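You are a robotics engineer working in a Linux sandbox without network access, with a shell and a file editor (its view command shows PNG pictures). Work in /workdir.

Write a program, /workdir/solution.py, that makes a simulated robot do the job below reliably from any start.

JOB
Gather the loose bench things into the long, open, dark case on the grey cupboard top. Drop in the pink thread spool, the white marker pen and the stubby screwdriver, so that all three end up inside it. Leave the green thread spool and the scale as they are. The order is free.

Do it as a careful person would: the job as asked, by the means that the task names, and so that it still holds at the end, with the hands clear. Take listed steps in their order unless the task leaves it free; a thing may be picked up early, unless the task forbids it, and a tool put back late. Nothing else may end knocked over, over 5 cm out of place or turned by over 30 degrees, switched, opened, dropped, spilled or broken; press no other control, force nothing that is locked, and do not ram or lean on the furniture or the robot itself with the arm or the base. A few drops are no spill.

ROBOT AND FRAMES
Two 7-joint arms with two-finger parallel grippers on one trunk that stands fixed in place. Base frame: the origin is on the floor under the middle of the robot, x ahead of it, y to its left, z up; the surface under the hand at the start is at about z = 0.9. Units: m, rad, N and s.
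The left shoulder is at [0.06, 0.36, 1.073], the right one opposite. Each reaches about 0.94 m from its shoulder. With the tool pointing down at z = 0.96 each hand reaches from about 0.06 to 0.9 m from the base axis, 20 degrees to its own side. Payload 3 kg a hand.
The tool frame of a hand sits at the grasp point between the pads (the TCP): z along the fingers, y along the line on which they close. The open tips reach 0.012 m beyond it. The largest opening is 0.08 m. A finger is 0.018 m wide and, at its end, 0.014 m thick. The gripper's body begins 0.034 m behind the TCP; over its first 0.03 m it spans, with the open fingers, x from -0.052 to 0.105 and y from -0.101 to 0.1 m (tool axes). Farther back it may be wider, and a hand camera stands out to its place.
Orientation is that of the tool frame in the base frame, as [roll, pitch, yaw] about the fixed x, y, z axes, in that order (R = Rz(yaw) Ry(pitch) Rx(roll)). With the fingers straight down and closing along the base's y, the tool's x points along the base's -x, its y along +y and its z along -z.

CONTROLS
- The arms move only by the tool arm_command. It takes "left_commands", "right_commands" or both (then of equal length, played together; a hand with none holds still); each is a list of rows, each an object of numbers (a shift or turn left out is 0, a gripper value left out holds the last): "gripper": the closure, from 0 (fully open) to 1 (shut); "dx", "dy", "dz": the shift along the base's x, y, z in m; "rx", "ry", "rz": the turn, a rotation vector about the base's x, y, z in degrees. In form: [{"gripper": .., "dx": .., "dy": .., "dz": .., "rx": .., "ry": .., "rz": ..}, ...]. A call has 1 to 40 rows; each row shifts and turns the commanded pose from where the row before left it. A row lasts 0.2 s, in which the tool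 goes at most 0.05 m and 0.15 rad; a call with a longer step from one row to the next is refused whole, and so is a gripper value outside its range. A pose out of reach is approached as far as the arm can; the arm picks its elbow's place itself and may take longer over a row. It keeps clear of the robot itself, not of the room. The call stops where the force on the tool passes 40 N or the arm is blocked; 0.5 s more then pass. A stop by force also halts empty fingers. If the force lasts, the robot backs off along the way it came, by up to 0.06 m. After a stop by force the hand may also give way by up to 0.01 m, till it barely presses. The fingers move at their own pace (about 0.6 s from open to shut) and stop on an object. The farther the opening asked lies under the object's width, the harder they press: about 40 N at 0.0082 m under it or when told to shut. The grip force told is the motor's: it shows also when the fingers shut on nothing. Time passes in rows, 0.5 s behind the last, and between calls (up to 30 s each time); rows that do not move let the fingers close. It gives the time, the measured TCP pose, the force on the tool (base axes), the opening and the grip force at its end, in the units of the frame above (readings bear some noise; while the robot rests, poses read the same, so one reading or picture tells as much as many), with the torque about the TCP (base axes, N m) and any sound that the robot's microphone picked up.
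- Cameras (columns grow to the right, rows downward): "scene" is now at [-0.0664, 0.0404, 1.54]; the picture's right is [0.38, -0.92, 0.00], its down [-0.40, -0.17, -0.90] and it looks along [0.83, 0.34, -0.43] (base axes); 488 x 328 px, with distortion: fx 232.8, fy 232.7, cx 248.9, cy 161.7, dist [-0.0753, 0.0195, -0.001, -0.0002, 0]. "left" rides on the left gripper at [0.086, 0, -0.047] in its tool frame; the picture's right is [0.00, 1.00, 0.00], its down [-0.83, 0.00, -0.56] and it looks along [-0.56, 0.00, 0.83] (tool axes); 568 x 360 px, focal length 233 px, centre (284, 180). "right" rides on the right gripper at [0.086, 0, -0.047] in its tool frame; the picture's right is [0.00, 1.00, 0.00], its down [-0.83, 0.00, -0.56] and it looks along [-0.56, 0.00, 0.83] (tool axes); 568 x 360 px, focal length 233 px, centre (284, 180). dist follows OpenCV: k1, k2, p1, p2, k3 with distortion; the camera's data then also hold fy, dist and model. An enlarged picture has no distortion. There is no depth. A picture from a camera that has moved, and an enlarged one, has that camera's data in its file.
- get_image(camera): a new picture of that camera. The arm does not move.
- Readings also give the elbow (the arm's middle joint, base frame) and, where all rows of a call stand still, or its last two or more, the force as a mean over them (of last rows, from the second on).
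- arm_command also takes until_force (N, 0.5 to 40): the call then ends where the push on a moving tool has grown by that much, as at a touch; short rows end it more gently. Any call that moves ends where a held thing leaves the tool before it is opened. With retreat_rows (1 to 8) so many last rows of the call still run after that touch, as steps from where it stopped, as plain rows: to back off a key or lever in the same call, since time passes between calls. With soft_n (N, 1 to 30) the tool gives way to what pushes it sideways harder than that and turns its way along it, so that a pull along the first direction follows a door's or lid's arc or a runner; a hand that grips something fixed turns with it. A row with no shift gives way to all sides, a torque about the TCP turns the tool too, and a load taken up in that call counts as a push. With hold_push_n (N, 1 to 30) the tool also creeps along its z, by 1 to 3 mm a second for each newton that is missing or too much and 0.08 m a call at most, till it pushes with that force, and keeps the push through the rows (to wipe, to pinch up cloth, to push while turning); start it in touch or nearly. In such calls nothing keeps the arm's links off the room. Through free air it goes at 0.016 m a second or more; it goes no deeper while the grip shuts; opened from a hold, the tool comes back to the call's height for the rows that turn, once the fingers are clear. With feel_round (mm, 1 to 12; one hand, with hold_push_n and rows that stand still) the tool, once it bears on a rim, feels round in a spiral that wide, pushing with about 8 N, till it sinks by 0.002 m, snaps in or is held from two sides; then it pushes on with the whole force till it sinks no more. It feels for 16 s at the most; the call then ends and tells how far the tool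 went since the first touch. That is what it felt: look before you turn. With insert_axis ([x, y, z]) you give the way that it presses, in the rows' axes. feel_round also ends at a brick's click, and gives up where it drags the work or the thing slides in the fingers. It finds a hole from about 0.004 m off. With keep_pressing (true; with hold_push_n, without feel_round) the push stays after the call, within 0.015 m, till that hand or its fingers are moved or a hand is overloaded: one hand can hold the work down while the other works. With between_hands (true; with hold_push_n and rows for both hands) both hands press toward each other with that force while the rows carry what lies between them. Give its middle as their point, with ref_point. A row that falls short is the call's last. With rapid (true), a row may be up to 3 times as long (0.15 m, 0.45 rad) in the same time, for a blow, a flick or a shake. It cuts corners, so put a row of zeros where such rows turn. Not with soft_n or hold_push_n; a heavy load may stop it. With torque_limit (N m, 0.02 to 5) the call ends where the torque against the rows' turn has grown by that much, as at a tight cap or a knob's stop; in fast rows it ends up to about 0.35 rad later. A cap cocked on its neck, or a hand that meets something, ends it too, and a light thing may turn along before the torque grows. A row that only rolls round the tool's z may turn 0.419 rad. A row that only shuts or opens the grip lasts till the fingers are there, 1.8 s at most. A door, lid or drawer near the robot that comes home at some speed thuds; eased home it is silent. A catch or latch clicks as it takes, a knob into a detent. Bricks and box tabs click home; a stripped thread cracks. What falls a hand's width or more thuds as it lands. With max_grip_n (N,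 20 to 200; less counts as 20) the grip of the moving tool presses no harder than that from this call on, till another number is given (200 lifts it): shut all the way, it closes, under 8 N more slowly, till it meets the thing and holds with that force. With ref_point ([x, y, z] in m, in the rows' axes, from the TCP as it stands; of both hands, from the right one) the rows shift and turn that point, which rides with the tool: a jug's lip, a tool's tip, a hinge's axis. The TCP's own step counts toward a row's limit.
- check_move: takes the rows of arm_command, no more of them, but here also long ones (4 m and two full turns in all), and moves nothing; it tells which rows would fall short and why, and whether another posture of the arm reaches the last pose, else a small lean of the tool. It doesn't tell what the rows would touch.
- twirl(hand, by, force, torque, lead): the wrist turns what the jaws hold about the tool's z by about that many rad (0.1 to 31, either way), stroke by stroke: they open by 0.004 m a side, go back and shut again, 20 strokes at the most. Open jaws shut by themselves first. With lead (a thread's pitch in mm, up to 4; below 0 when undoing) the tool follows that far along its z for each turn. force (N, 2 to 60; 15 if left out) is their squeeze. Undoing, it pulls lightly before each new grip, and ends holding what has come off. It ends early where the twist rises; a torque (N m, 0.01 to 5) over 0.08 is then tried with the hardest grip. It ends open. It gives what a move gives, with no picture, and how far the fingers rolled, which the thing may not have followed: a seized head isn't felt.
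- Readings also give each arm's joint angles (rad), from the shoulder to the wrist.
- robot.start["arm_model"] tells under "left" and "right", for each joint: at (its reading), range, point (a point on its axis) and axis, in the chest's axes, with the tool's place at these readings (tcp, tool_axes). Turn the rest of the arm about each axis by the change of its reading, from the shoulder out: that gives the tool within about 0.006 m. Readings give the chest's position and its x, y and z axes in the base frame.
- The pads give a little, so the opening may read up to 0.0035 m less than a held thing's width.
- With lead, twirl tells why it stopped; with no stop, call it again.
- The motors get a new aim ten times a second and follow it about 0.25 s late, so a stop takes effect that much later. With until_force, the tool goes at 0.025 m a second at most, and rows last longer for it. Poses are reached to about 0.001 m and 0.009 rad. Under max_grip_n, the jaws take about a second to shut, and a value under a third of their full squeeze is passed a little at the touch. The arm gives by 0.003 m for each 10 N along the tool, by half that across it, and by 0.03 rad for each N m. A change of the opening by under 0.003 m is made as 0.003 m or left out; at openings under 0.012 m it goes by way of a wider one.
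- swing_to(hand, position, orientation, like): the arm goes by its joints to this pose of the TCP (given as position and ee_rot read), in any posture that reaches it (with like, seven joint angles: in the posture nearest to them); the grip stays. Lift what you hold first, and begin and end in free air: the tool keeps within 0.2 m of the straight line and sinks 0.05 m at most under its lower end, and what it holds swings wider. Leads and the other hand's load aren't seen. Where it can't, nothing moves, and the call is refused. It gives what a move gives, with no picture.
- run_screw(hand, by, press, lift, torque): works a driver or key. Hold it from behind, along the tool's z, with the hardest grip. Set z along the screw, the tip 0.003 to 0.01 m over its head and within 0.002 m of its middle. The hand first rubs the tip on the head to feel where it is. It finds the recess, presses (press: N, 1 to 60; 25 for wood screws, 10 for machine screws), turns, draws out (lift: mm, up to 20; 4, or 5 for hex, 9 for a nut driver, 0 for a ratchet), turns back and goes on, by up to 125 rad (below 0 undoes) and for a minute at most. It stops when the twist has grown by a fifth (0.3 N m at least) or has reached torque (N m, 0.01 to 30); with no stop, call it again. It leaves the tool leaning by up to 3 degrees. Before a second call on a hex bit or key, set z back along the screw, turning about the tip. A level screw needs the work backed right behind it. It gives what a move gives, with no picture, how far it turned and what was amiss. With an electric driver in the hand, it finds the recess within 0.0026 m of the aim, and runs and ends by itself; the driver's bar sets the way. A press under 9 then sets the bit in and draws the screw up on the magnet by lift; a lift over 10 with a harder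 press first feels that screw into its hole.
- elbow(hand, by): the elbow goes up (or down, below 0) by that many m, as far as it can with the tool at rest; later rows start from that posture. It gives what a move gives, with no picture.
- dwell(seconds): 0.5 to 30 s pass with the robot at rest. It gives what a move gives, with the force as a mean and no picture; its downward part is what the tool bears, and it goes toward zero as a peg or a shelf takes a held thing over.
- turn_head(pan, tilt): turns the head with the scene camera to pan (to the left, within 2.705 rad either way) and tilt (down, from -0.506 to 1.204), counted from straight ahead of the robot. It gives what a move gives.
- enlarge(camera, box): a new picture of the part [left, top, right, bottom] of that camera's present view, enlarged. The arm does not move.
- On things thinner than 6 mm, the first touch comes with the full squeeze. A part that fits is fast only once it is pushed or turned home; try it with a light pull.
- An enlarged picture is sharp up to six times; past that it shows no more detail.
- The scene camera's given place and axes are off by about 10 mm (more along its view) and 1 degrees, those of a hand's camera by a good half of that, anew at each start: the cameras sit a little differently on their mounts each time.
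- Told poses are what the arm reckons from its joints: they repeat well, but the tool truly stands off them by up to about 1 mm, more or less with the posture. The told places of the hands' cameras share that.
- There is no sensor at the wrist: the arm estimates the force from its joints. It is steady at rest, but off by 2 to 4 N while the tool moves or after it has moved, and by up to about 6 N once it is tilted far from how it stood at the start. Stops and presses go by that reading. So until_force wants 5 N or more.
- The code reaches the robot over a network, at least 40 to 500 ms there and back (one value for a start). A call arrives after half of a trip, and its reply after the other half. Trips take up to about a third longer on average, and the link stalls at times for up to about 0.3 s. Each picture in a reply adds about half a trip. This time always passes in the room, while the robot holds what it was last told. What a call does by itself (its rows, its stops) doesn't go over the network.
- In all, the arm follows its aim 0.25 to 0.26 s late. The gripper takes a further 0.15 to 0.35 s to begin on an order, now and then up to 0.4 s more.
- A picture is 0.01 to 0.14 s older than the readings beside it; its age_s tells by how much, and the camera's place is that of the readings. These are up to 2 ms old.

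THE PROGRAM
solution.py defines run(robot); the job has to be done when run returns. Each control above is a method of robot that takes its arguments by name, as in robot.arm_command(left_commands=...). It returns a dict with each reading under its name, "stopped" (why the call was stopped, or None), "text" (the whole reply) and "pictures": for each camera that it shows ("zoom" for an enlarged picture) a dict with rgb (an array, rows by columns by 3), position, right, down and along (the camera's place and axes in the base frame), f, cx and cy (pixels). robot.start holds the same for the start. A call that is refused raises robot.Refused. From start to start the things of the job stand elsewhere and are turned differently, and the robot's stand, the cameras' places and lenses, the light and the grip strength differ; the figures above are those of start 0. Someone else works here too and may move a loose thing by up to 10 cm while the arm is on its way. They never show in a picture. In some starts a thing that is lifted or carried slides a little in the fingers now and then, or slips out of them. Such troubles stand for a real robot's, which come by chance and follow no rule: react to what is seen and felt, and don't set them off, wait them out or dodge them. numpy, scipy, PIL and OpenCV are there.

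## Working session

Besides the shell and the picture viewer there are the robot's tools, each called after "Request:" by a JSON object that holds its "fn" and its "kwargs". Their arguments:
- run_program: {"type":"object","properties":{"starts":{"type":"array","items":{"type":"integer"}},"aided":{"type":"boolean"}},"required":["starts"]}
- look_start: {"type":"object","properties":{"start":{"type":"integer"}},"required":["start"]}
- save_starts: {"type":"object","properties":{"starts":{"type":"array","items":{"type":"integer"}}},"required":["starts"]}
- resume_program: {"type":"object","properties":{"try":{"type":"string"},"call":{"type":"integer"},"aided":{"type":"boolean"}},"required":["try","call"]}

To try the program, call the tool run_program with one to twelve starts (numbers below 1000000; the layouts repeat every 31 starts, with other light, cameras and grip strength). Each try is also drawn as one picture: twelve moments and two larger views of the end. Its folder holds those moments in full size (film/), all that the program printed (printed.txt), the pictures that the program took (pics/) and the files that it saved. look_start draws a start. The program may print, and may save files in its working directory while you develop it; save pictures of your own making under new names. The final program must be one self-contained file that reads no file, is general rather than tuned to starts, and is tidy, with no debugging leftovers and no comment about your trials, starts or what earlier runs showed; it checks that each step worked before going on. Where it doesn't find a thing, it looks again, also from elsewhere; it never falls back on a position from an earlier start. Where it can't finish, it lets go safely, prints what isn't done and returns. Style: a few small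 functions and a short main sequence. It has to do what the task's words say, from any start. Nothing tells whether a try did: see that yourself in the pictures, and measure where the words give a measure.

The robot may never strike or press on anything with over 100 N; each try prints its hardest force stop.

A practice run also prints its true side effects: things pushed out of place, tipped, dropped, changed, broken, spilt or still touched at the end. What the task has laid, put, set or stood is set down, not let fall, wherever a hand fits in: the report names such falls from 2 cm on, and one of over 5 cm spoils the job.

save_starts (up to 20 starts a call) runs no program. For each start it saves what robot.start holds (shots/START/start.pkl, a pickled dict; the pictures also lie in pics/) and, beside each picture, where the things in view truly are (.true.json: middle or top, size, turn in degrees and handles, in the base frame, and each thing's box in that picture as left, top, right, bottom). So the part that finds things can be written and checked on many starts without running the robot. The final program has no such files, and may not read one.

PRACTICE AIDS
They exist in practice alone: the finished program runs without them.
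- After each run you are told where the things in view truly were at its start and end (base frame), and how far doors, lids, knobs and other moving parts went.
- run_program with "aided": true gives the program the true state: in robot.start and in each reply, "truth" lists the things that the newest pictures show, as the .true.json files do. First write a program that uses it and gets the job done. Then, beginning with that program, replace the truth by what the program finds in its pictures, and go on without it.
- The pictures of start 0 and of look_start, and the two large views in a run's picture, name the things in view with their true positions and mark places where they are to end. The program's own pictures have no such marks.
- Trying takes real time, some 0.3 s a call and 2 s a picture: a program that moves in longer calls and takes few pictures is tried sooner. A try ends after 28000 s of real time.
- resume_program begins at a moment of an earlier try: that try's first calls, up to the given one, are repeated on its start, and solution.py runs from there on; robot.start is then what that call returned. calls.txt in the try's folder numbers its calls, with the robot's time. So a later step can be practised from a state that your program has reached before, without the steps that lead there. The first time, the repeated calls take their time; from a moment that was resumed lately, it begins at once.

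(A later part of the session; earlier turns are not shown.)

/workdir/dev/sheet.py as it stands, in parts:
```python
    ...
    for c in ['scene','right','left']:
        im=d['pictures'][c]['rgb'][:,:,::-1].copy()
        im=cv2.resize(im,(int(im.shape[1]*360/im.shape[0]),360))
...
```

View /workdir/dev/a.png

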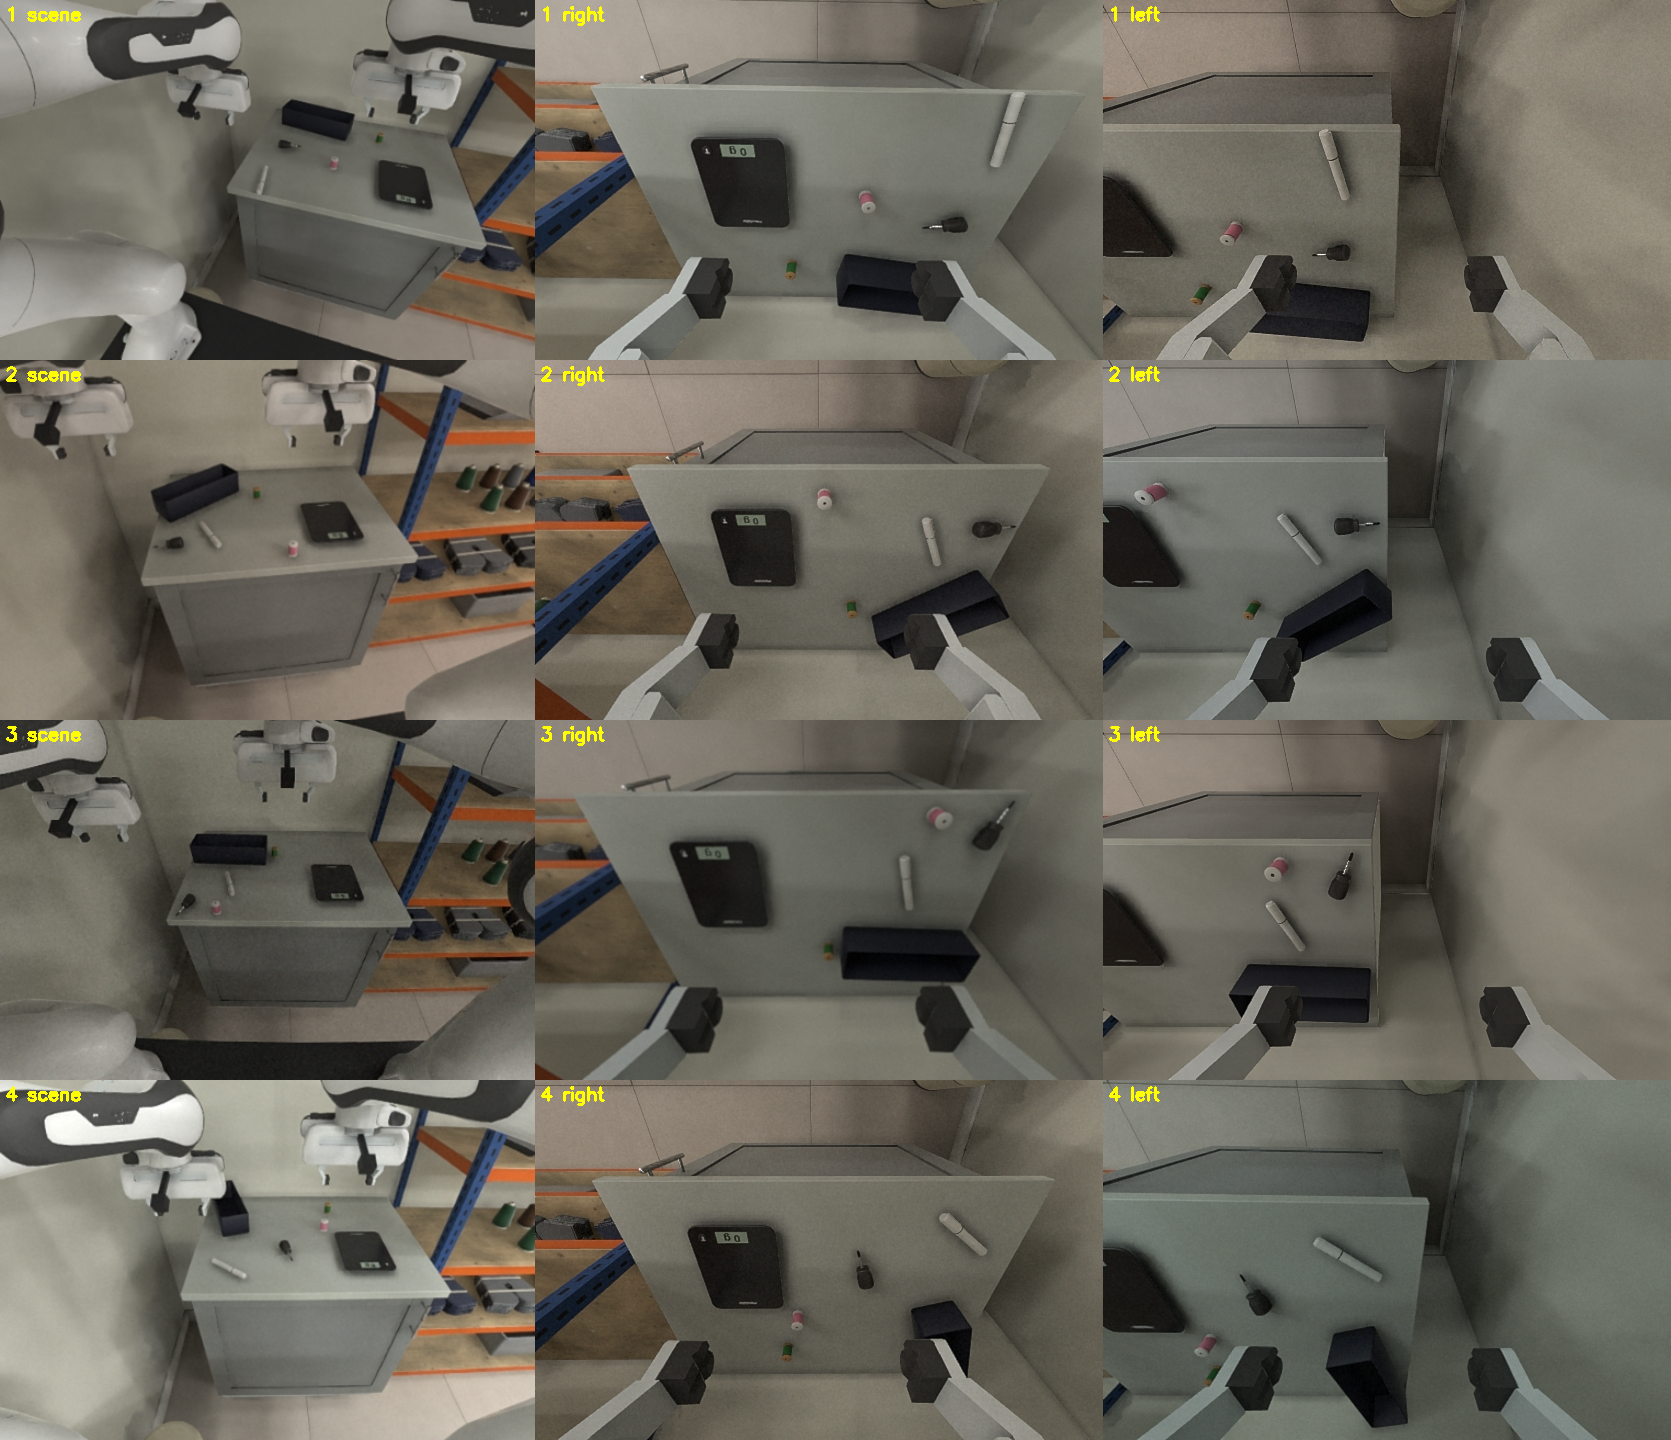

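View /workdir/dev/b.png

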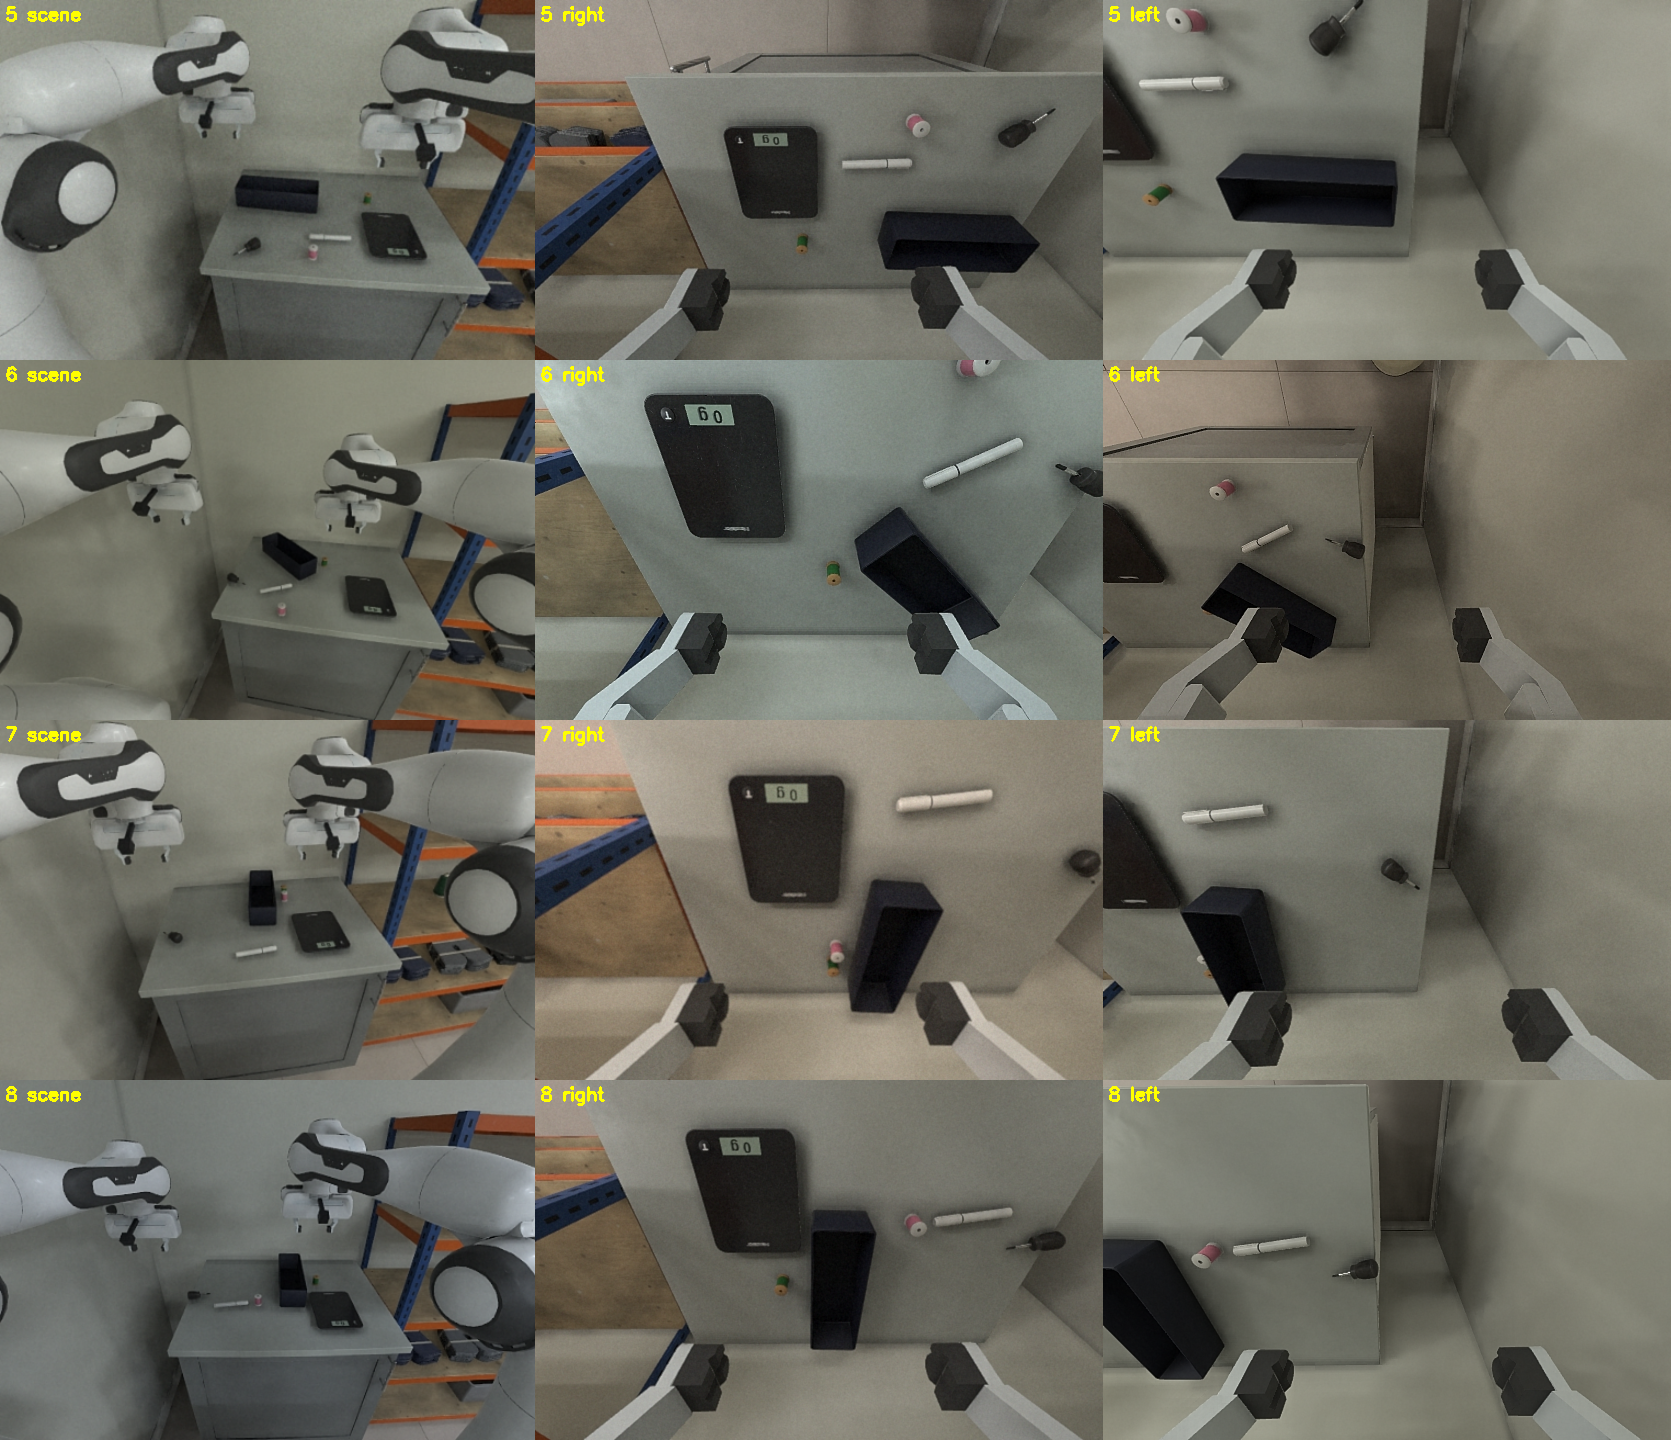

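```bash
cd /workdir; cat > dev/common.py <<'E'
import json,pickle,numpy as np,cv2
def truth(s):
    T=[]
    for c in ['scene','right','left']:
        for t in json.load(open(f'/workdir/shots/{s}/pics/000_{c}.true.json'))['things']:
            if not any(u['name']==t['name'] and u['centre']==t['centre'] for u in T): T.append(t)
    return T
def start(s): return pickle.load(open(f'/workdir/shots/{s}/start.pkl','rb'))
def project(p,P):
    d=np.asarray(P,float)-p['position']
    z=d@p['along']; x=d@p['right']/z; y=d@p['down']/z
    if 'dist' in p:
        k1,k2,p1,p2,k3=p['dist']; r=x*x+y*y; k=1+k1*r+k2*r*r+k3*r**3
        x,y=x*k+2*p1*x*y+p2*(r+2*x*x), y*k+p1*(r+2*y*y)+2*p2*x*y
    return np.stack([p['cx']+p['f']*x,p['cy']+p.get('fy',p['f'])*y],-1),z
E
python3 - <<'E'
import sys; sys.path.insert(0,'dev')
from common import *
tiles=[]
for s in range(31):
    T=truth(s)
    print(s,[(t['name'][:8],t['centre'],t.get('size')) for t in T if 'spool' in t['name']], set(t['name'] for t in T)-{'thread spool','marker pen','stubby screwdriver','kitchen scale','kitchen scale tare button','black case of eyelet boxes'})
    d=start(s); p=d['pictures']['right']
    X,Y=np.meshgrid(np.arange(1.3,0.35,-0.003),np.arange(0.55,-0.65,-0.003),indexing='ij')
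    uv,z=project(p,np.stack([X,Y,X*0+0.9],-1))
    im=cv2.remap(p['rgb'][:,:,::-1],uv[...,0].astype('f4')-.5,uv[...,1].astype('f4')-.5,cv2.INTER_LINEAR)
    cv2.putText(im,f'{s}',(5,20),0,0.6,(0,255,255),2)
    tiles.append(im)
tiles.append(tiles[0]*0)
for k in range(2):
    t=tiles[16*k:16*k+16]
    cv2.imwrite(f'dev/top{k}.png',np.vstack([np.hstack(t[4*i:4*i+4]) for i in range(4)]))
E
```

```text
0 [('thread s', [0.608, 0.0, 0.921], [0.028, 0.028, 0.043])] set()
1 [('thread s', [0.696, 0.02, 0.921], [0.028, 0.028, 0.043])] set()
2 [('thread s', [0.584, -0.175, 0.921], [0.028, 0.028, 0.043])] set()
3 [('thread s', [0.518, 0.194, 0.921], [0.028, 0.028, 0.043])] set()
4 [('thread s', [0.867, -0.214, 0.921], [0.028, 0.028, 0.043])] set()
5 [('thread s', [0.557, -0.021, 0.921], [0.028, 0.028, 0.043])] set()
6 [('thread s', [0.528, 0.1, 0.921], [0.028, 0.028, 0.043]), ('thread s', [0.86, -0.057, 0.921], [0.028, 0.028, 0.043])] set()
7 [('thread s', [0.907, -0.193, 0.921], [0.028, 0.028, 0.043])] set()
8 [('thread s', [0.718, 0.019, 0.921], [0.028, 0.028, 0.043]), ('thread s', [0.86, -0.241, 0.921], [0.028, 0.028, 0.043])] set()
9 [('thread s', [0.691, -0.142, 0.921], [0.028, 0.028, 0.043]), ('thread s', [0.859, -0.2, 0.921], [0.028, 0.028, 0.043])] set()
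10 [('thread s', [0.555, 0.051, 0.921], [0.028, 0.028, 0.043]), ('thread s', [0.86, -0.229, 0.921], [0.028, 0.028, 0.043])] set()
11 [('thread s', [0.834, -0.194, 0.921], [0.028, 0.028, 0.043])] set()
12 [('thread s', [0.669, -0.047, 0.921], [0.028, 0.028, 0.043])] set()
13 [('thread s', [0.741, -0.089, 0.921], [0.028, 0.028, 0.043])] set()
14 [('thread s', [0.878, -0.195, 0.921], [0.028, 0.028, 0.043])] set()
15 [('thread s', [0.527, 0.19, 0.921], [0.028, 0.028, 0.043])] set()
16 [('thread s', [0.658, 0.0, 0.921], [0.028, 0.028, 0.043])] set()
17 [('thread s', [0.737, -0.04, 0.921], [0.028, 0.028, 0.043])] set()
18 [('thread s', [0.789, -0.008, 0.921], [0.028, 0.028, 0.043])] set()
19 [('thread s', [0.556, -0.01, 0.921], [0.028, 0.028, 0.043])] set()
20 [('thread s', [0.557, -0.06, 0.921], [0.028, 0.028, 0.043]), ('thread s', [0.91, -0.003, 0.921], [0.028, 0.028, 0.043])] set()
21 [('thread s', [0.834, -0.165, 0.921], [0.028, 0.028, 0.043])] set()
22 [('thread s', [0.569, 0.175, 0.921], [0.028, 0.028, 0.043])] set()
23 [('thread s', [0.812, -0.059, 0.921], [0.028, 0.028, 0.043])] set()
24 [('thread s', [0.736, 0.036, 0.921], [0.028, 0.028, 0.043])] set()
25 [('thread s', [0.554, -0.128, 0.921], [0.028, 0.028, 0.043])] set()
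26 [('thread s', [0.695, 0.053, 0.921], [0.028, 0.028, 0.043]), ('thread s', [0.86, -0.251, 0.921], [0.028, 0.028, 0.043])] set()
27 [('thread s', [0.599, 0.083, 0.921], [0.028, 0.028, 0.043]), ('thread s', [0.81, -0.2, 0.921], [0.028, 0.028, 0.043])] set()
28 [('thread s', [0.865, -0.218, 0.921], [0.028, 0.028, 0.043])] set()
29 [('thread s', [0.779, -0.054, 0.921], [0.028, 0.028, 0.043])] set()
30 [('thread s', [0.662, -0.076, 0.921], [0.028, 0.028, 0.043]), ('thread s', [0.86, -0.021, 0.921], [0.028, 0.028, 0.043])] set()
```

View /workdir/dev/top0.png

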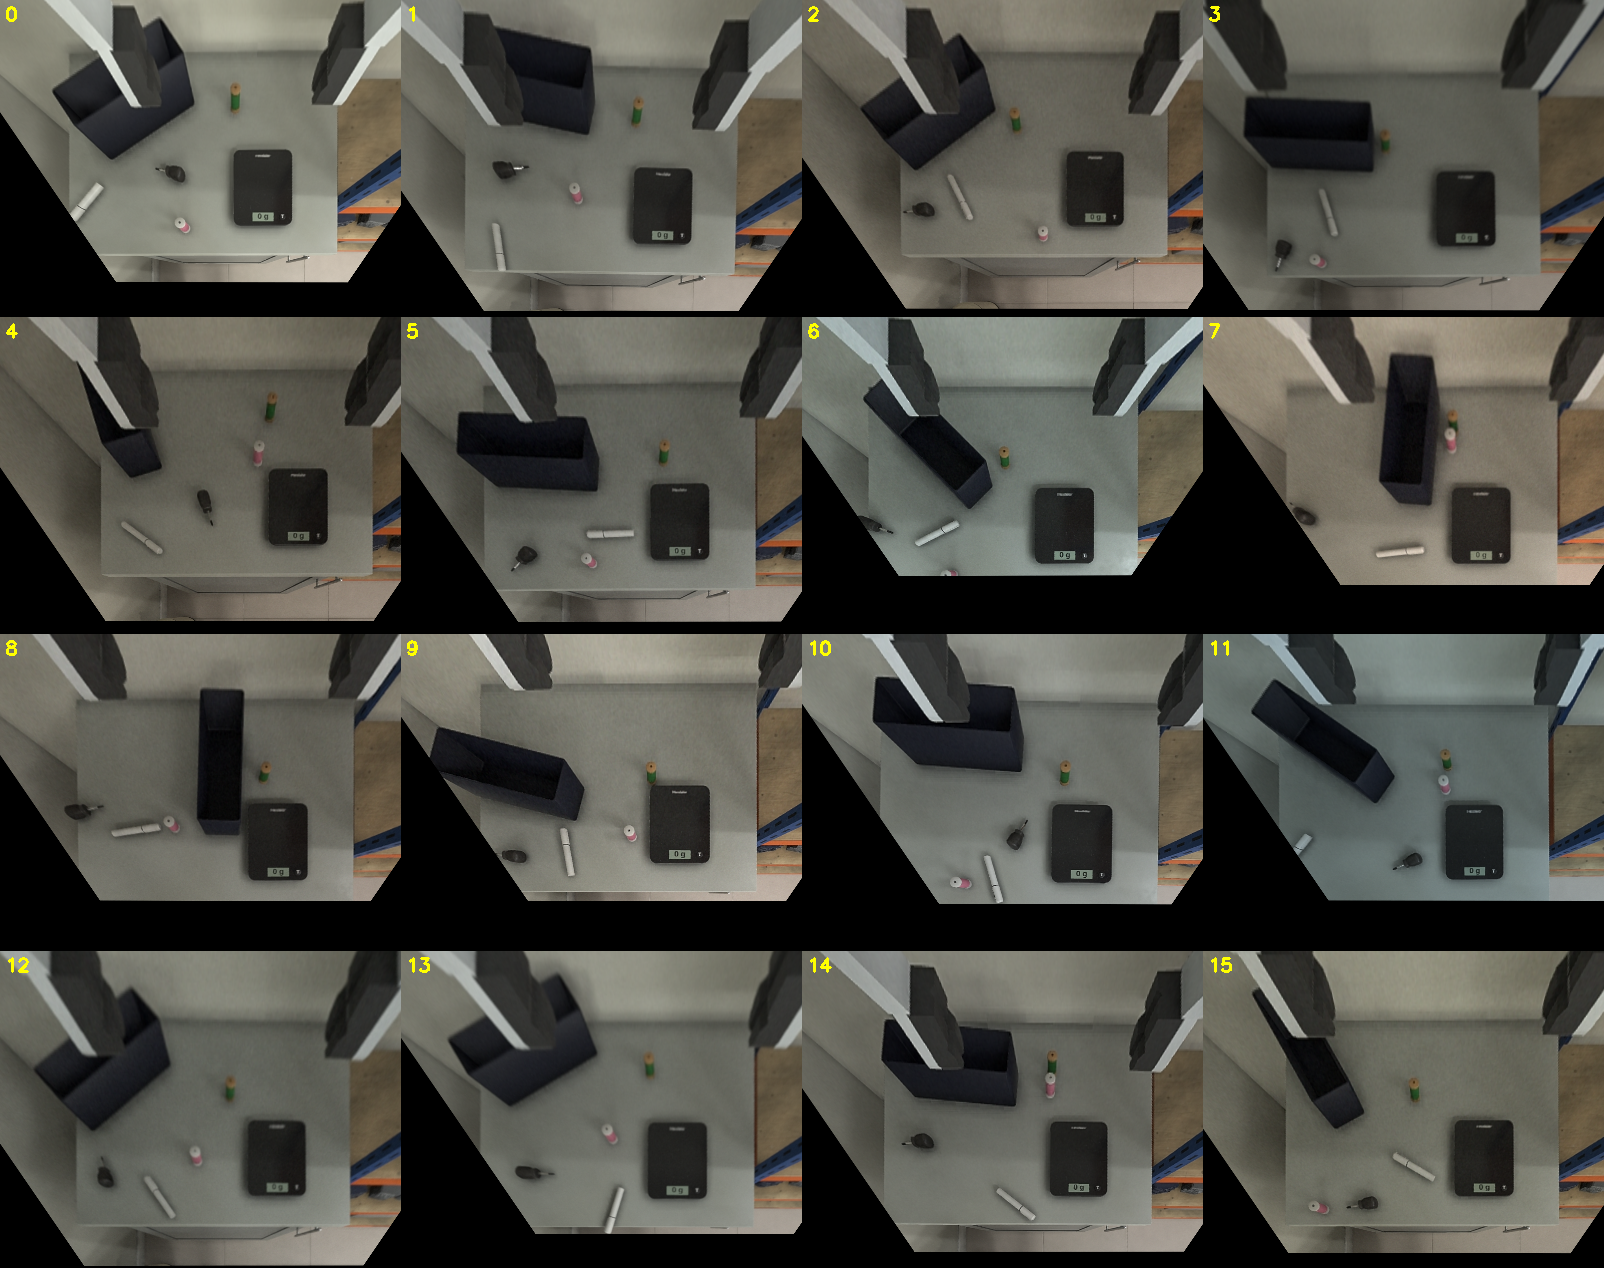

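View /workdir/dev/top1.png

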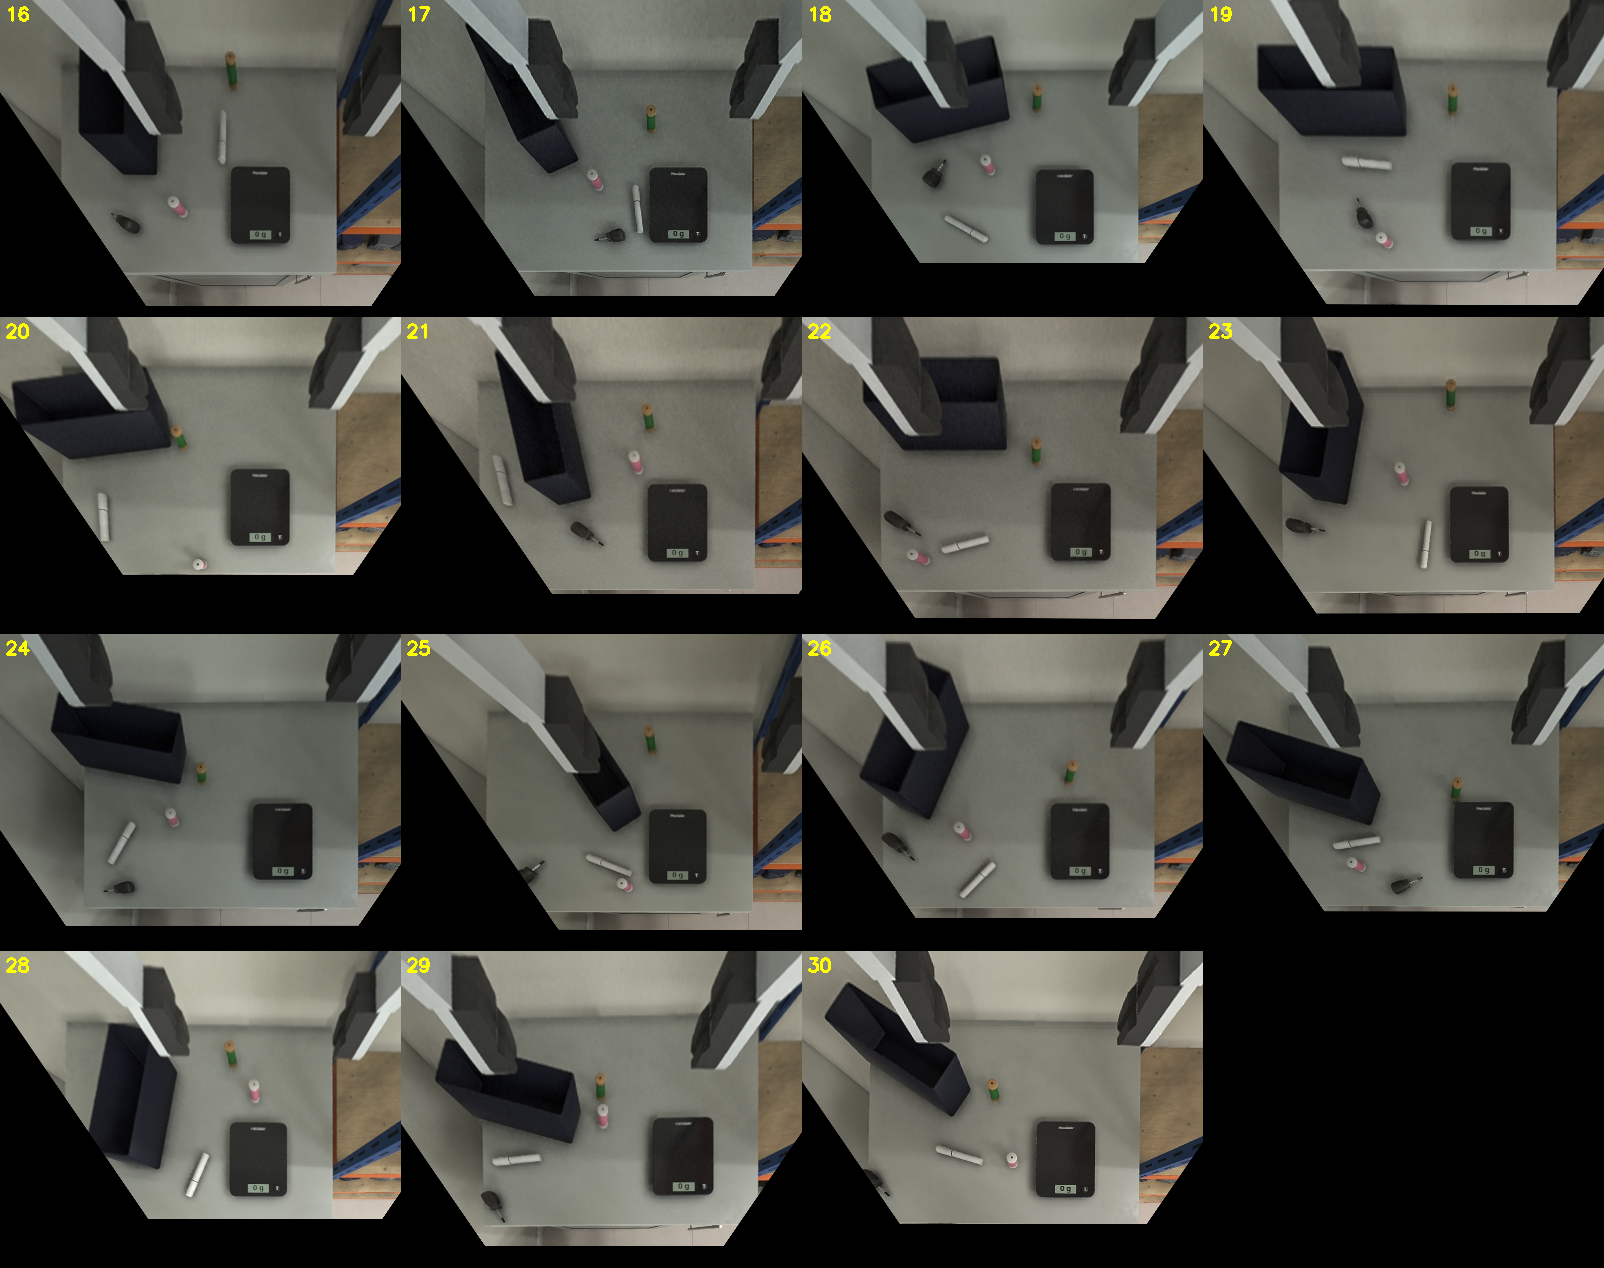

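```bash
cd /workdir; cat > solution.py <<'E'
import numpy as np, pickle, time
from scipy.spatial.transform import Rotation as Rot
def pose(r,h): return np.array(r[h+'_position']), Rot.from_euler('xyz',r[h+'_ee_rot']).as_matrix()
def row(p,R,p1,R1):
    d=p1-p; v=np.degrees(Rot.from_matrix(R1@R.T).as_rotvec())
    return dict(dx=d[0],dy=d[1],dz=d[2],rx=v[0],ry=v[1],rz=v[2])
DOWN=np.diag([-1.,1,-1])
def run(robot):
    r=robot.start
    print(r['truth'])
    p,R=pose(r,'left')
    for tilt in (0,30,45,60):
        for d in (0.80,0.88,0.90,0.92,0.94):
            R1=Rot.from_euler('y',-tilt,degrees=True).as_matrix()@DOWN
            c=robot.check_move(left_commands=[row(p,R,np.array([0.06+d,0.36,1.03]),R1)])
            print(tilt,d,{k:v for k,v in c.items() if k not in('truth',)})
    r=robot.arm_command(left_commands=[dict(dx=-0.01,dz=0.0)]*2)
    print({k:(v if k!='pictures' else list(v)) for k,v in r.items() if k!='truth'})
    # look at the left hand from the right one
    r=robot.swing_to(hand='left',position=[0.6,0.15,1.2],orientation=[np.pi,0,np.pi])
    print(r['text'], r.keys())
    R1=Rot.from_euler('x',56,degrees=True).as_matrix()@Rot.from_euler('z',90,degrees=True).as_matrix()@DOWN
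    r=robot.swing_to(hand='right',position=[0.6,-0.12,1.29],orientation=list(Rot.from_matrix(R1).as_euler('xyz')))
    print(r['text'])
    out=[]
    for yaw in (0,90):
        R2=Rot.from_euler('z',yaw,degrees=True).as_matrix()@DOWN
        r=robot.swing_to(hand='left',position=[0.6,0.15,1.2],orientation=list(Rot.from_matrix(R2).as_euler('xyz')))
        print(r['text'])
        g=robot.get_image(camera='right'); print(g.keys(), g['text'])
        z=robot.enlarge(camera='right',box=[142,90,426,270]); print({k:(v if k!='rgb' else v.shape) for k,v in z['pictures']['zoom'].items()})
        out.append((r,g,z))
    z=robot.enlarge(camera='left',box=[84,200,484,360]); print({k:(v if k!='rgb' else v.shape) for k,v in z['pictures']['zoom'].items()})
    z=robot.enlarge(camera='left',box=[0,0,568,360]); print({k:(v if k!='rgb' else v.shape) for k,v in z['pictures']['zoom'].items()})
    pickle.dump(out,open('hand.pkl','wb'))
E
```

```text
(no output)
```

Request:
{"fn": "run_program", "kwargs": {"starts": [0], "aided": true}}

```text
start 0: the program ran to its end; ended at 24 s after 31 calls; force stops 0; side effects: none; picture: runs/003_start0/film.png
truly, at the start (base frame, m): thread spool middle [0.608, 0.0, 0.921], turned -39.0 degrees; black case of eyelet boxes middle [0.942, 0.127, 0.943], turned 123.0 degrees; marker pen middle [0.684, 0.297, 0.909], turned 140.0 degrees; stubby screwdriver middle [0.769, 0.044, 0.916], turned 72.0 degrees; kitchen scale tare button middle [0.634, -0.285, 0.919], slid to -0.0 (shut 0.0, open 0.002); kitchen scale middle [0.72, -0.23, 0.909], turned -90.0 degrees
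truly, at the end (base frame, m): thread spool middle [0.608, 0.0, 0.921], turned -39.0 degrees; black case of eyelet boxes middle [0.942, 0.127, 0.943], turned 123.0 degrees; marker pen middle [0.684, 0.297, 0.909], turned 140.0 degrees; stubby screwdriver middle [0.769, 0.044, 0.916], turned 72.0 degrees; kitchen scale tare button middle [0.634, -0.285, 0.919], slid to -0.0 (shut 0.0, open 0.002); kitchen scale middle [0.72, -0.23, 0.909], turned -90.0 degrees
truly, parts that move: kitchen scale tare button slides from 0 (shut) to 2 (open) mm: -0 at the start, -0 to -0 on the way, -0 at the end
left_grasp_force: 0.0
left_joint angles: [0.115, 0.056, 0.264, 1.669, -0.016, 1.419, 0.384]
left_elbow: [0.1539, 0.327, 1.3839]
right_position: [0.5998, -0.1201, 1.2903]
right_ee_rot: [3.138, 0.976, -1.571]
right_wrist_force: [-1.1, -1.2, -0.3]
right_torque: [-0.58, -0.09, -0.3]
right_width: 0.08
right_grasp_force: 0.1
right_joint angles: [0.244, -0.054, -0.086, 1.792, 0.991, 1.347, -1.623]
right_elbow: [0.1249, -0.3509, 1.393]
chest position: [-0.0, -0.0, 1.0731]
chest axes: [[1.0, 0.0, 0.0], [0.0, 1.0, 0.0], [0.0, 0.0, 1.0]]
head pan, tilt: [0.393, 0.449]
dict_keys(['stopped', 'text', 'taken', 'truth', 'pictures']) taken
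{'position': array([ 0.5995, -0.2074,  1.2453]), 'right': array([-1.    , -0.0011,  0.0041]), 'down': array([ 0.0041, -0.0011,  1.    ]), 'along': array([-0.0011,  1.    ,  0.0011]), 'f': 465.1, 'cx': 284.0, 'cy': 180.0, 'age_s': 0.042, 'rgb': (360, 568, 3)}
time: 21.3
left_position: [0.6001, 0.1501, 1.1997]
left_ee_rot: [-3.14, 0.002, -1.571]
left_wrist_force: [-2.1, -2.8, 1.6]
left_torque: [0.32, -0.26, 0.0]
left_width: 0.08
left_grasp_force: 0.2
left_joint angles: [-1.497, -0.668, 1.436, 1.632, 0.66, 1.604, 1.501]
left_elbow: [0.128, 0.1671, 1.328]
right_position: [0.5998, -0.1202, 1.2904]
right_ee_rot: [3.138, 0.976, -1.571]
right_wrist_force: [-1.1, -0.7, -1.2]
right_torque: [-0.56, -0.09, -0.15]
right_width: 0.08
right_grasp_force: 0.0
right_joint angles: [0.244, -0.054, -0.086, 1.792, 0.991, 1.347, -1.623]
right_elbow: [0.1249, -0.3509, 1.393]
chest position: [-0.0, -0.0, 1.0731]
chest axes: [[1.0, 0.0, 0.0001], [0.0, 1.0, 0.0], [-0.0001, 0.0, 1.0]]
head pan, tilt: [0.393, 0.449]
dict_keys(['stopped', 'text', 'taken', 'truth', 'pictures']) taken
{'position': array([ 0.5997, -0.2073,  1.2453]), 'right': array([-1.    , -0.0012,  0.0041]), 'down': array([ 0.0041, -0.0011,  1.    ]), 'along': array([-0.0012,  1.    ,  0.0011]), 'f': 465.1, 'cx': 284.0, 'cy': 180.0, 'age_s': 0.051, 'rgb': (360, 568, 3)}
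{'position': array([0.6002, 0.0639, 1.2468]), 'right': array([-1.e+00,  9.e-04, -0.e+00]), 'down': array([7.000e-04, 8.264e-01, 5.630e-01]), 'along': array([ 6.000e-04,  5.630e-01, -8.264e-01]), 'f': 330.2, 'cx': 284.0, 'cy': 104.4, 'age_s': 0.055, 'rgb': (360, 568, 3)}
{'position': array([0.6002, 0.0639, 1.2468]), 'right': array([-1.e+00,  9.e-04, -0.e+00]), 'down': array([7.000e-04, 8.264e-01, 5.631e-01]), 'along': array([ 6.000e-04,  5.631e-01, -8.264e-01]), 'f': 232.6, 'cx': 284.0, 'cy': 180.0, 'age_s': 0.05, 'rgb': (360, 568, 3)}
```

```bash
cd /workdir/runs/003_start0; ls . pics; cut -c1-700 printed.txt | sed -n '1,4p;6p;10,22p'; cat calls.txt | cut -c1-150 | tail -14
```

```text
.:
calls.txt
film
film.png
hand.pkl
pics
printed.txt
solution.py

pics:
000_left.json
000_left.png
000_right.json
000_right.png
000_scene.json
000_scene.png
028_right.json
028_right.png
029_zoom.json
029_zoom.png
031_right.json
031_right.png
033_zoom.json
033_zoom.png
034_zoom.json
034_zoom.png
035_zoom.json
035_zoom.png
[{'name': 'thread spool', 'centre': [0.608, 0.0, 0.921], 'size': [0.028, 0.028, 0.043], 'yaw': -39.0, 'tilt': 0, 'foot_top_z': [0.9, 0.943]}, {'name': 'black case of eyelet boxes', 'centre': [0.942, 0.127, 0.943], 'size': [0.31, 0.105, 0.086], 'yaw': 123.0, 'tilt': 0, 'foot_top_z': [0.9, 0.986]}, {'name': 'marker pen', 'centre': [0.684, 0.297, 0.909], 'size': [0.135, 0.02, 0.018], 'yaw': 140.0, 'tilt': 0, 'foot_top_z': [0.9, 0.918]}, {'name': 'stubby screwdriver', 'centre': [0.769, 0.044, 0.916], 'size': [0.095, 0.036, 0.033], 'yaw': 72.0, 'tilt': 0, 'foot_top_z': [0.9, 0.933], 'handles': [[0.761, 0.019, 0.916]]}, {'name': 'kitchen scale tare button', 'centre': [0.634, -0.285, 0.919], 'handl
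0 0.8 {'stopped': None, 'text': 'left hand would fall short: row 1 (row 1: the arm is stretched; short by 0.018 m and 0.0 rad; no clear posture reaches the last pose from here; it does with the tool turned by [0.367, -0.367, 0.0] rad about the base axes)', 'left hand would fall short': 'row 1 (row 1: the arm is stretched; short by 0.018 m and 0.0 rad; no clear posture reaches the last pose from here; it does with the tool turned by [0.367, -0.367, 0.0] rad about the base axes)', 'pictures': {}}
0 0.88 {'stopped': None, 'text': 'left hand would fall short: row 1 (row 1: the arm is stretched; short by 0.127 m and 0.0 rad; no clear posture reaches the last pose from here)', 'left hand would fall short': 'row 1 (row 1: the arm is stretched; short by 0.127 m and 0.0 rad; no clear posture reaches the last pose from here)', 'pictures': {}}
0 0.9 {'stopped': None, 'text': 'left hand would fall short: row 1 (row 1: the arm is stretched; short by 0.153 m and 0.0 rad; no clear posture reaches the last pose from here)', 'left hand would fall short': 'row 1 (row 1: the arm is stretched; short by 0.153 m and 0.0 rad; no clear posture reaches the last pose from here)', 'pictures': {}}
0 0.94 {'stopped': None, 'text': 'left hand would fall short: row 1 (row 1: the arm is stretched; short by 0.201 m and 0.0 rad; no clear posture reaches the last pose from here)', 'left hand would fall short': 'row 1 (row 1: the arm is stretched; short by 0.201 m and 0.0 rad; no clear posture reaches the last pose from here)', 'pictures': {}}
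30 0.92 {'stopped': None, 'text': 'left hand would fall short: row 1 (row 1: the arm is stretched; short by 0.043 m and 0.052 rad; no clear posture reaches the last pose from here)', 'left hand would fall short': 'row 1 (row 1: the arm is stretched; short by 0.043 m and 0.052 rad; no clear posture reaches the last pose from here)', 'pictures': {}}
30 0.94 {'stopped': None, 'text': 'left hand would fall short: row 1 (row 1: the arm is stretched; short by 0.074 m and 0.07 rad; no clear posture reaches the last pose from here)', 'left hand would fall short': 'row 1 (row 1: the arm is stretched; short by 0.074 m and 0.07 rad; no clear posture reaches the last pose from here)', 'pictures': {}}
45 0.8 {'stopped': None, 'text': 'every row is in reach', 'every row is in reach': '', 'pictures': {}}
45 0.88 {'stopped': None, 'text': 'every row is in reach', 'every row is in reach': '', 'pictures': {}}
45 0.9 {'stopped': None, 'text': 'every row is in reach', 'every row is in reach': '', 'pictures': {}}
45 0.92 {'stopped': None, 'text': 'every row is in reach', 'every row is in reach': '', 'pictures': {}}
45 0.94 {'stopped': None, 'text': 'left hand would fall short: row 1 (row 1: the arm is stretched; short by 0.019 m and 0.035 rad; no clear posture reaches the last pose from here)', 'left hand would fall short': 'row 1 (row 1: the arm is stretched; short by 0.019 m and 0.035 rad; no clear posture reaches the last pose from here)', 'pictures': {}}
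60 0.8 {'stopped': None, 'text': 'every row is in reach', 'every row is in reach': '', 'pictures': {}}
60 0.88 {'stopped': None, 'text': 'every row is in reach', 'every row is in reach': '', 'pictures': {}}
60 0.9 {'stopped': None, 'text': 'every row is in reach', 'every row is in reach': '', 'pictures': {}}
60 0.92 {'stopped': None, 'text': 'every row is in reach', 'every row is in reach': '', 'pictures': {}}
60 0.94 {'stopped': None, 'text': 'every row is in reach', 'every row is in reach': '', 'pictures': {}}
{'stopped': None, 'text': "time: 9.5\nleft_position: [0.5499, 0.3795, 1.248]\nleft_ee_rot: [3.142, 0.0, 3.142]\nleft_wrist_force: [-1.0, 0.1, 0.1]\nleft_torque: [0.11, -0.22, -0.18]\nleft_width: 0.08\nleft_grasp_force: 0.1\nleft_joint angles: [-0.079, -0.215, 0.033, 1.855, 0.007, 1.501, -0.045]\nleft_elbow: [0.0742, 0.3581, 1.3991]\nright_position: [0.5633, -0.1445, 1.212]\nright_ee_rot: [3.14, 0.0, 3.142]\nright_wrist_force: [0.9, -0.2, -0.5]\nright_torque: [-0.06, 0.12, -0.04]\nright_width: 0.08\nright_grasp_force: 0.0\nright_joint angles: [0.316, -0.047, 0.087, 1.761, 0.005, 1.426, 0.401]\nright_elbow: [0.122, -0.3321, 1.3928]\nleft joints allow a turn about the tool's z of: [3.665, -2.09
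18 7.3 s check_move
19 7.8 s check_move
20 8.2 s check_move
21 9.5 s arm_command
22 11.2 s swing_to
23 15.2 s swing_to
24 16.3 s swing_to
25 16.7 s get_image
26 17.3 s enlarge
27 21.3 s swing_to
28 21.7 s get_image
29 22.4 s enlarge
30 22.9 s enlarge
31 23.5 s enlarge
```

```bash
cd /workdir/runs/003_start0; sed -n '22p' printed.txt | cut -c600-3000; python3 -c "
import cv2,numpy as np
L=[cv2.imread('pics/'+n+'.png') for n in ['028_right','029_zoom','031_right','033_zoom','034_zoom','035_zoom']]
print([l.shape for l in L])
cv2.imwrite('/workdir/dev/a.png',np.vstack([np.hstack(L[0:2]),np.hstack(L[2:4]),np.hstack(L[4:6])]))"
```

```text
nright_elbow: [0.122, -0.3321, 1.3928]\nleft joints allow a turn about the tool's z of: [3.665, -2.094]\nchest position: [0.0001, -0.0, 1.0731]\nchest axes: [[1.0, 0.0, -0.0001], [0.0, 1.0, 0.0], [0.0001, 0.0, 1.0]]\nhead pan, tilt: [0.393, 0.449]", 'time': 9.5, 'left_position': [0.5499, 0.3795, 1.248], 'left_ee_rot': [3.142, 0.0, 3.142], 'left_wrist_force': [-1.0, 0.1, 0.1], 'left_torque': [0.11, -0.22, -0.18], 'left_width': 0.08, 'left_grasp_force': 0.1, 'left_joint angles': [-0.079, -0.215, 0.033, 1.855, 0.007, 1.501, -0.045], 'left_elbow': [0.0742, 0.3581, 1.3991], 'right_position': [0.5633, -0.1445, 1.212], 'right_ee_rot': [3.14, 0.0, 3.142], 'right_wrist_force': [0.9, -0.2, -0.5], 'right_torque': [-0.06, 0.12, -0.04], 'right_width': 0.08, 'right_grasp_force': 0.0, 'right_joint angles': [0.316, -0.047, 0.087, 1.761, 0.005, 1.426, 0.401], 'right_elbow': [0.122, -0.3321, 1.3928], "left joints allow a turn about the tool's z of": [3.665, -2.094], 'chest position': [0.0001, -0.0, 1.0731], 'chest axes': [[1.0, 0.0, -0.0001], [0.0, 1.0, 0.0], [0.0001, 0.0, 1.0]], 'head pan, tilt': [0.393, 0.449], 'pictures': []}
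[(360, 568, 3), (360, 568, 3), (360, 568, 3), (360, 568, 3), (360, 568, 3), (360, 568, 3)]
```

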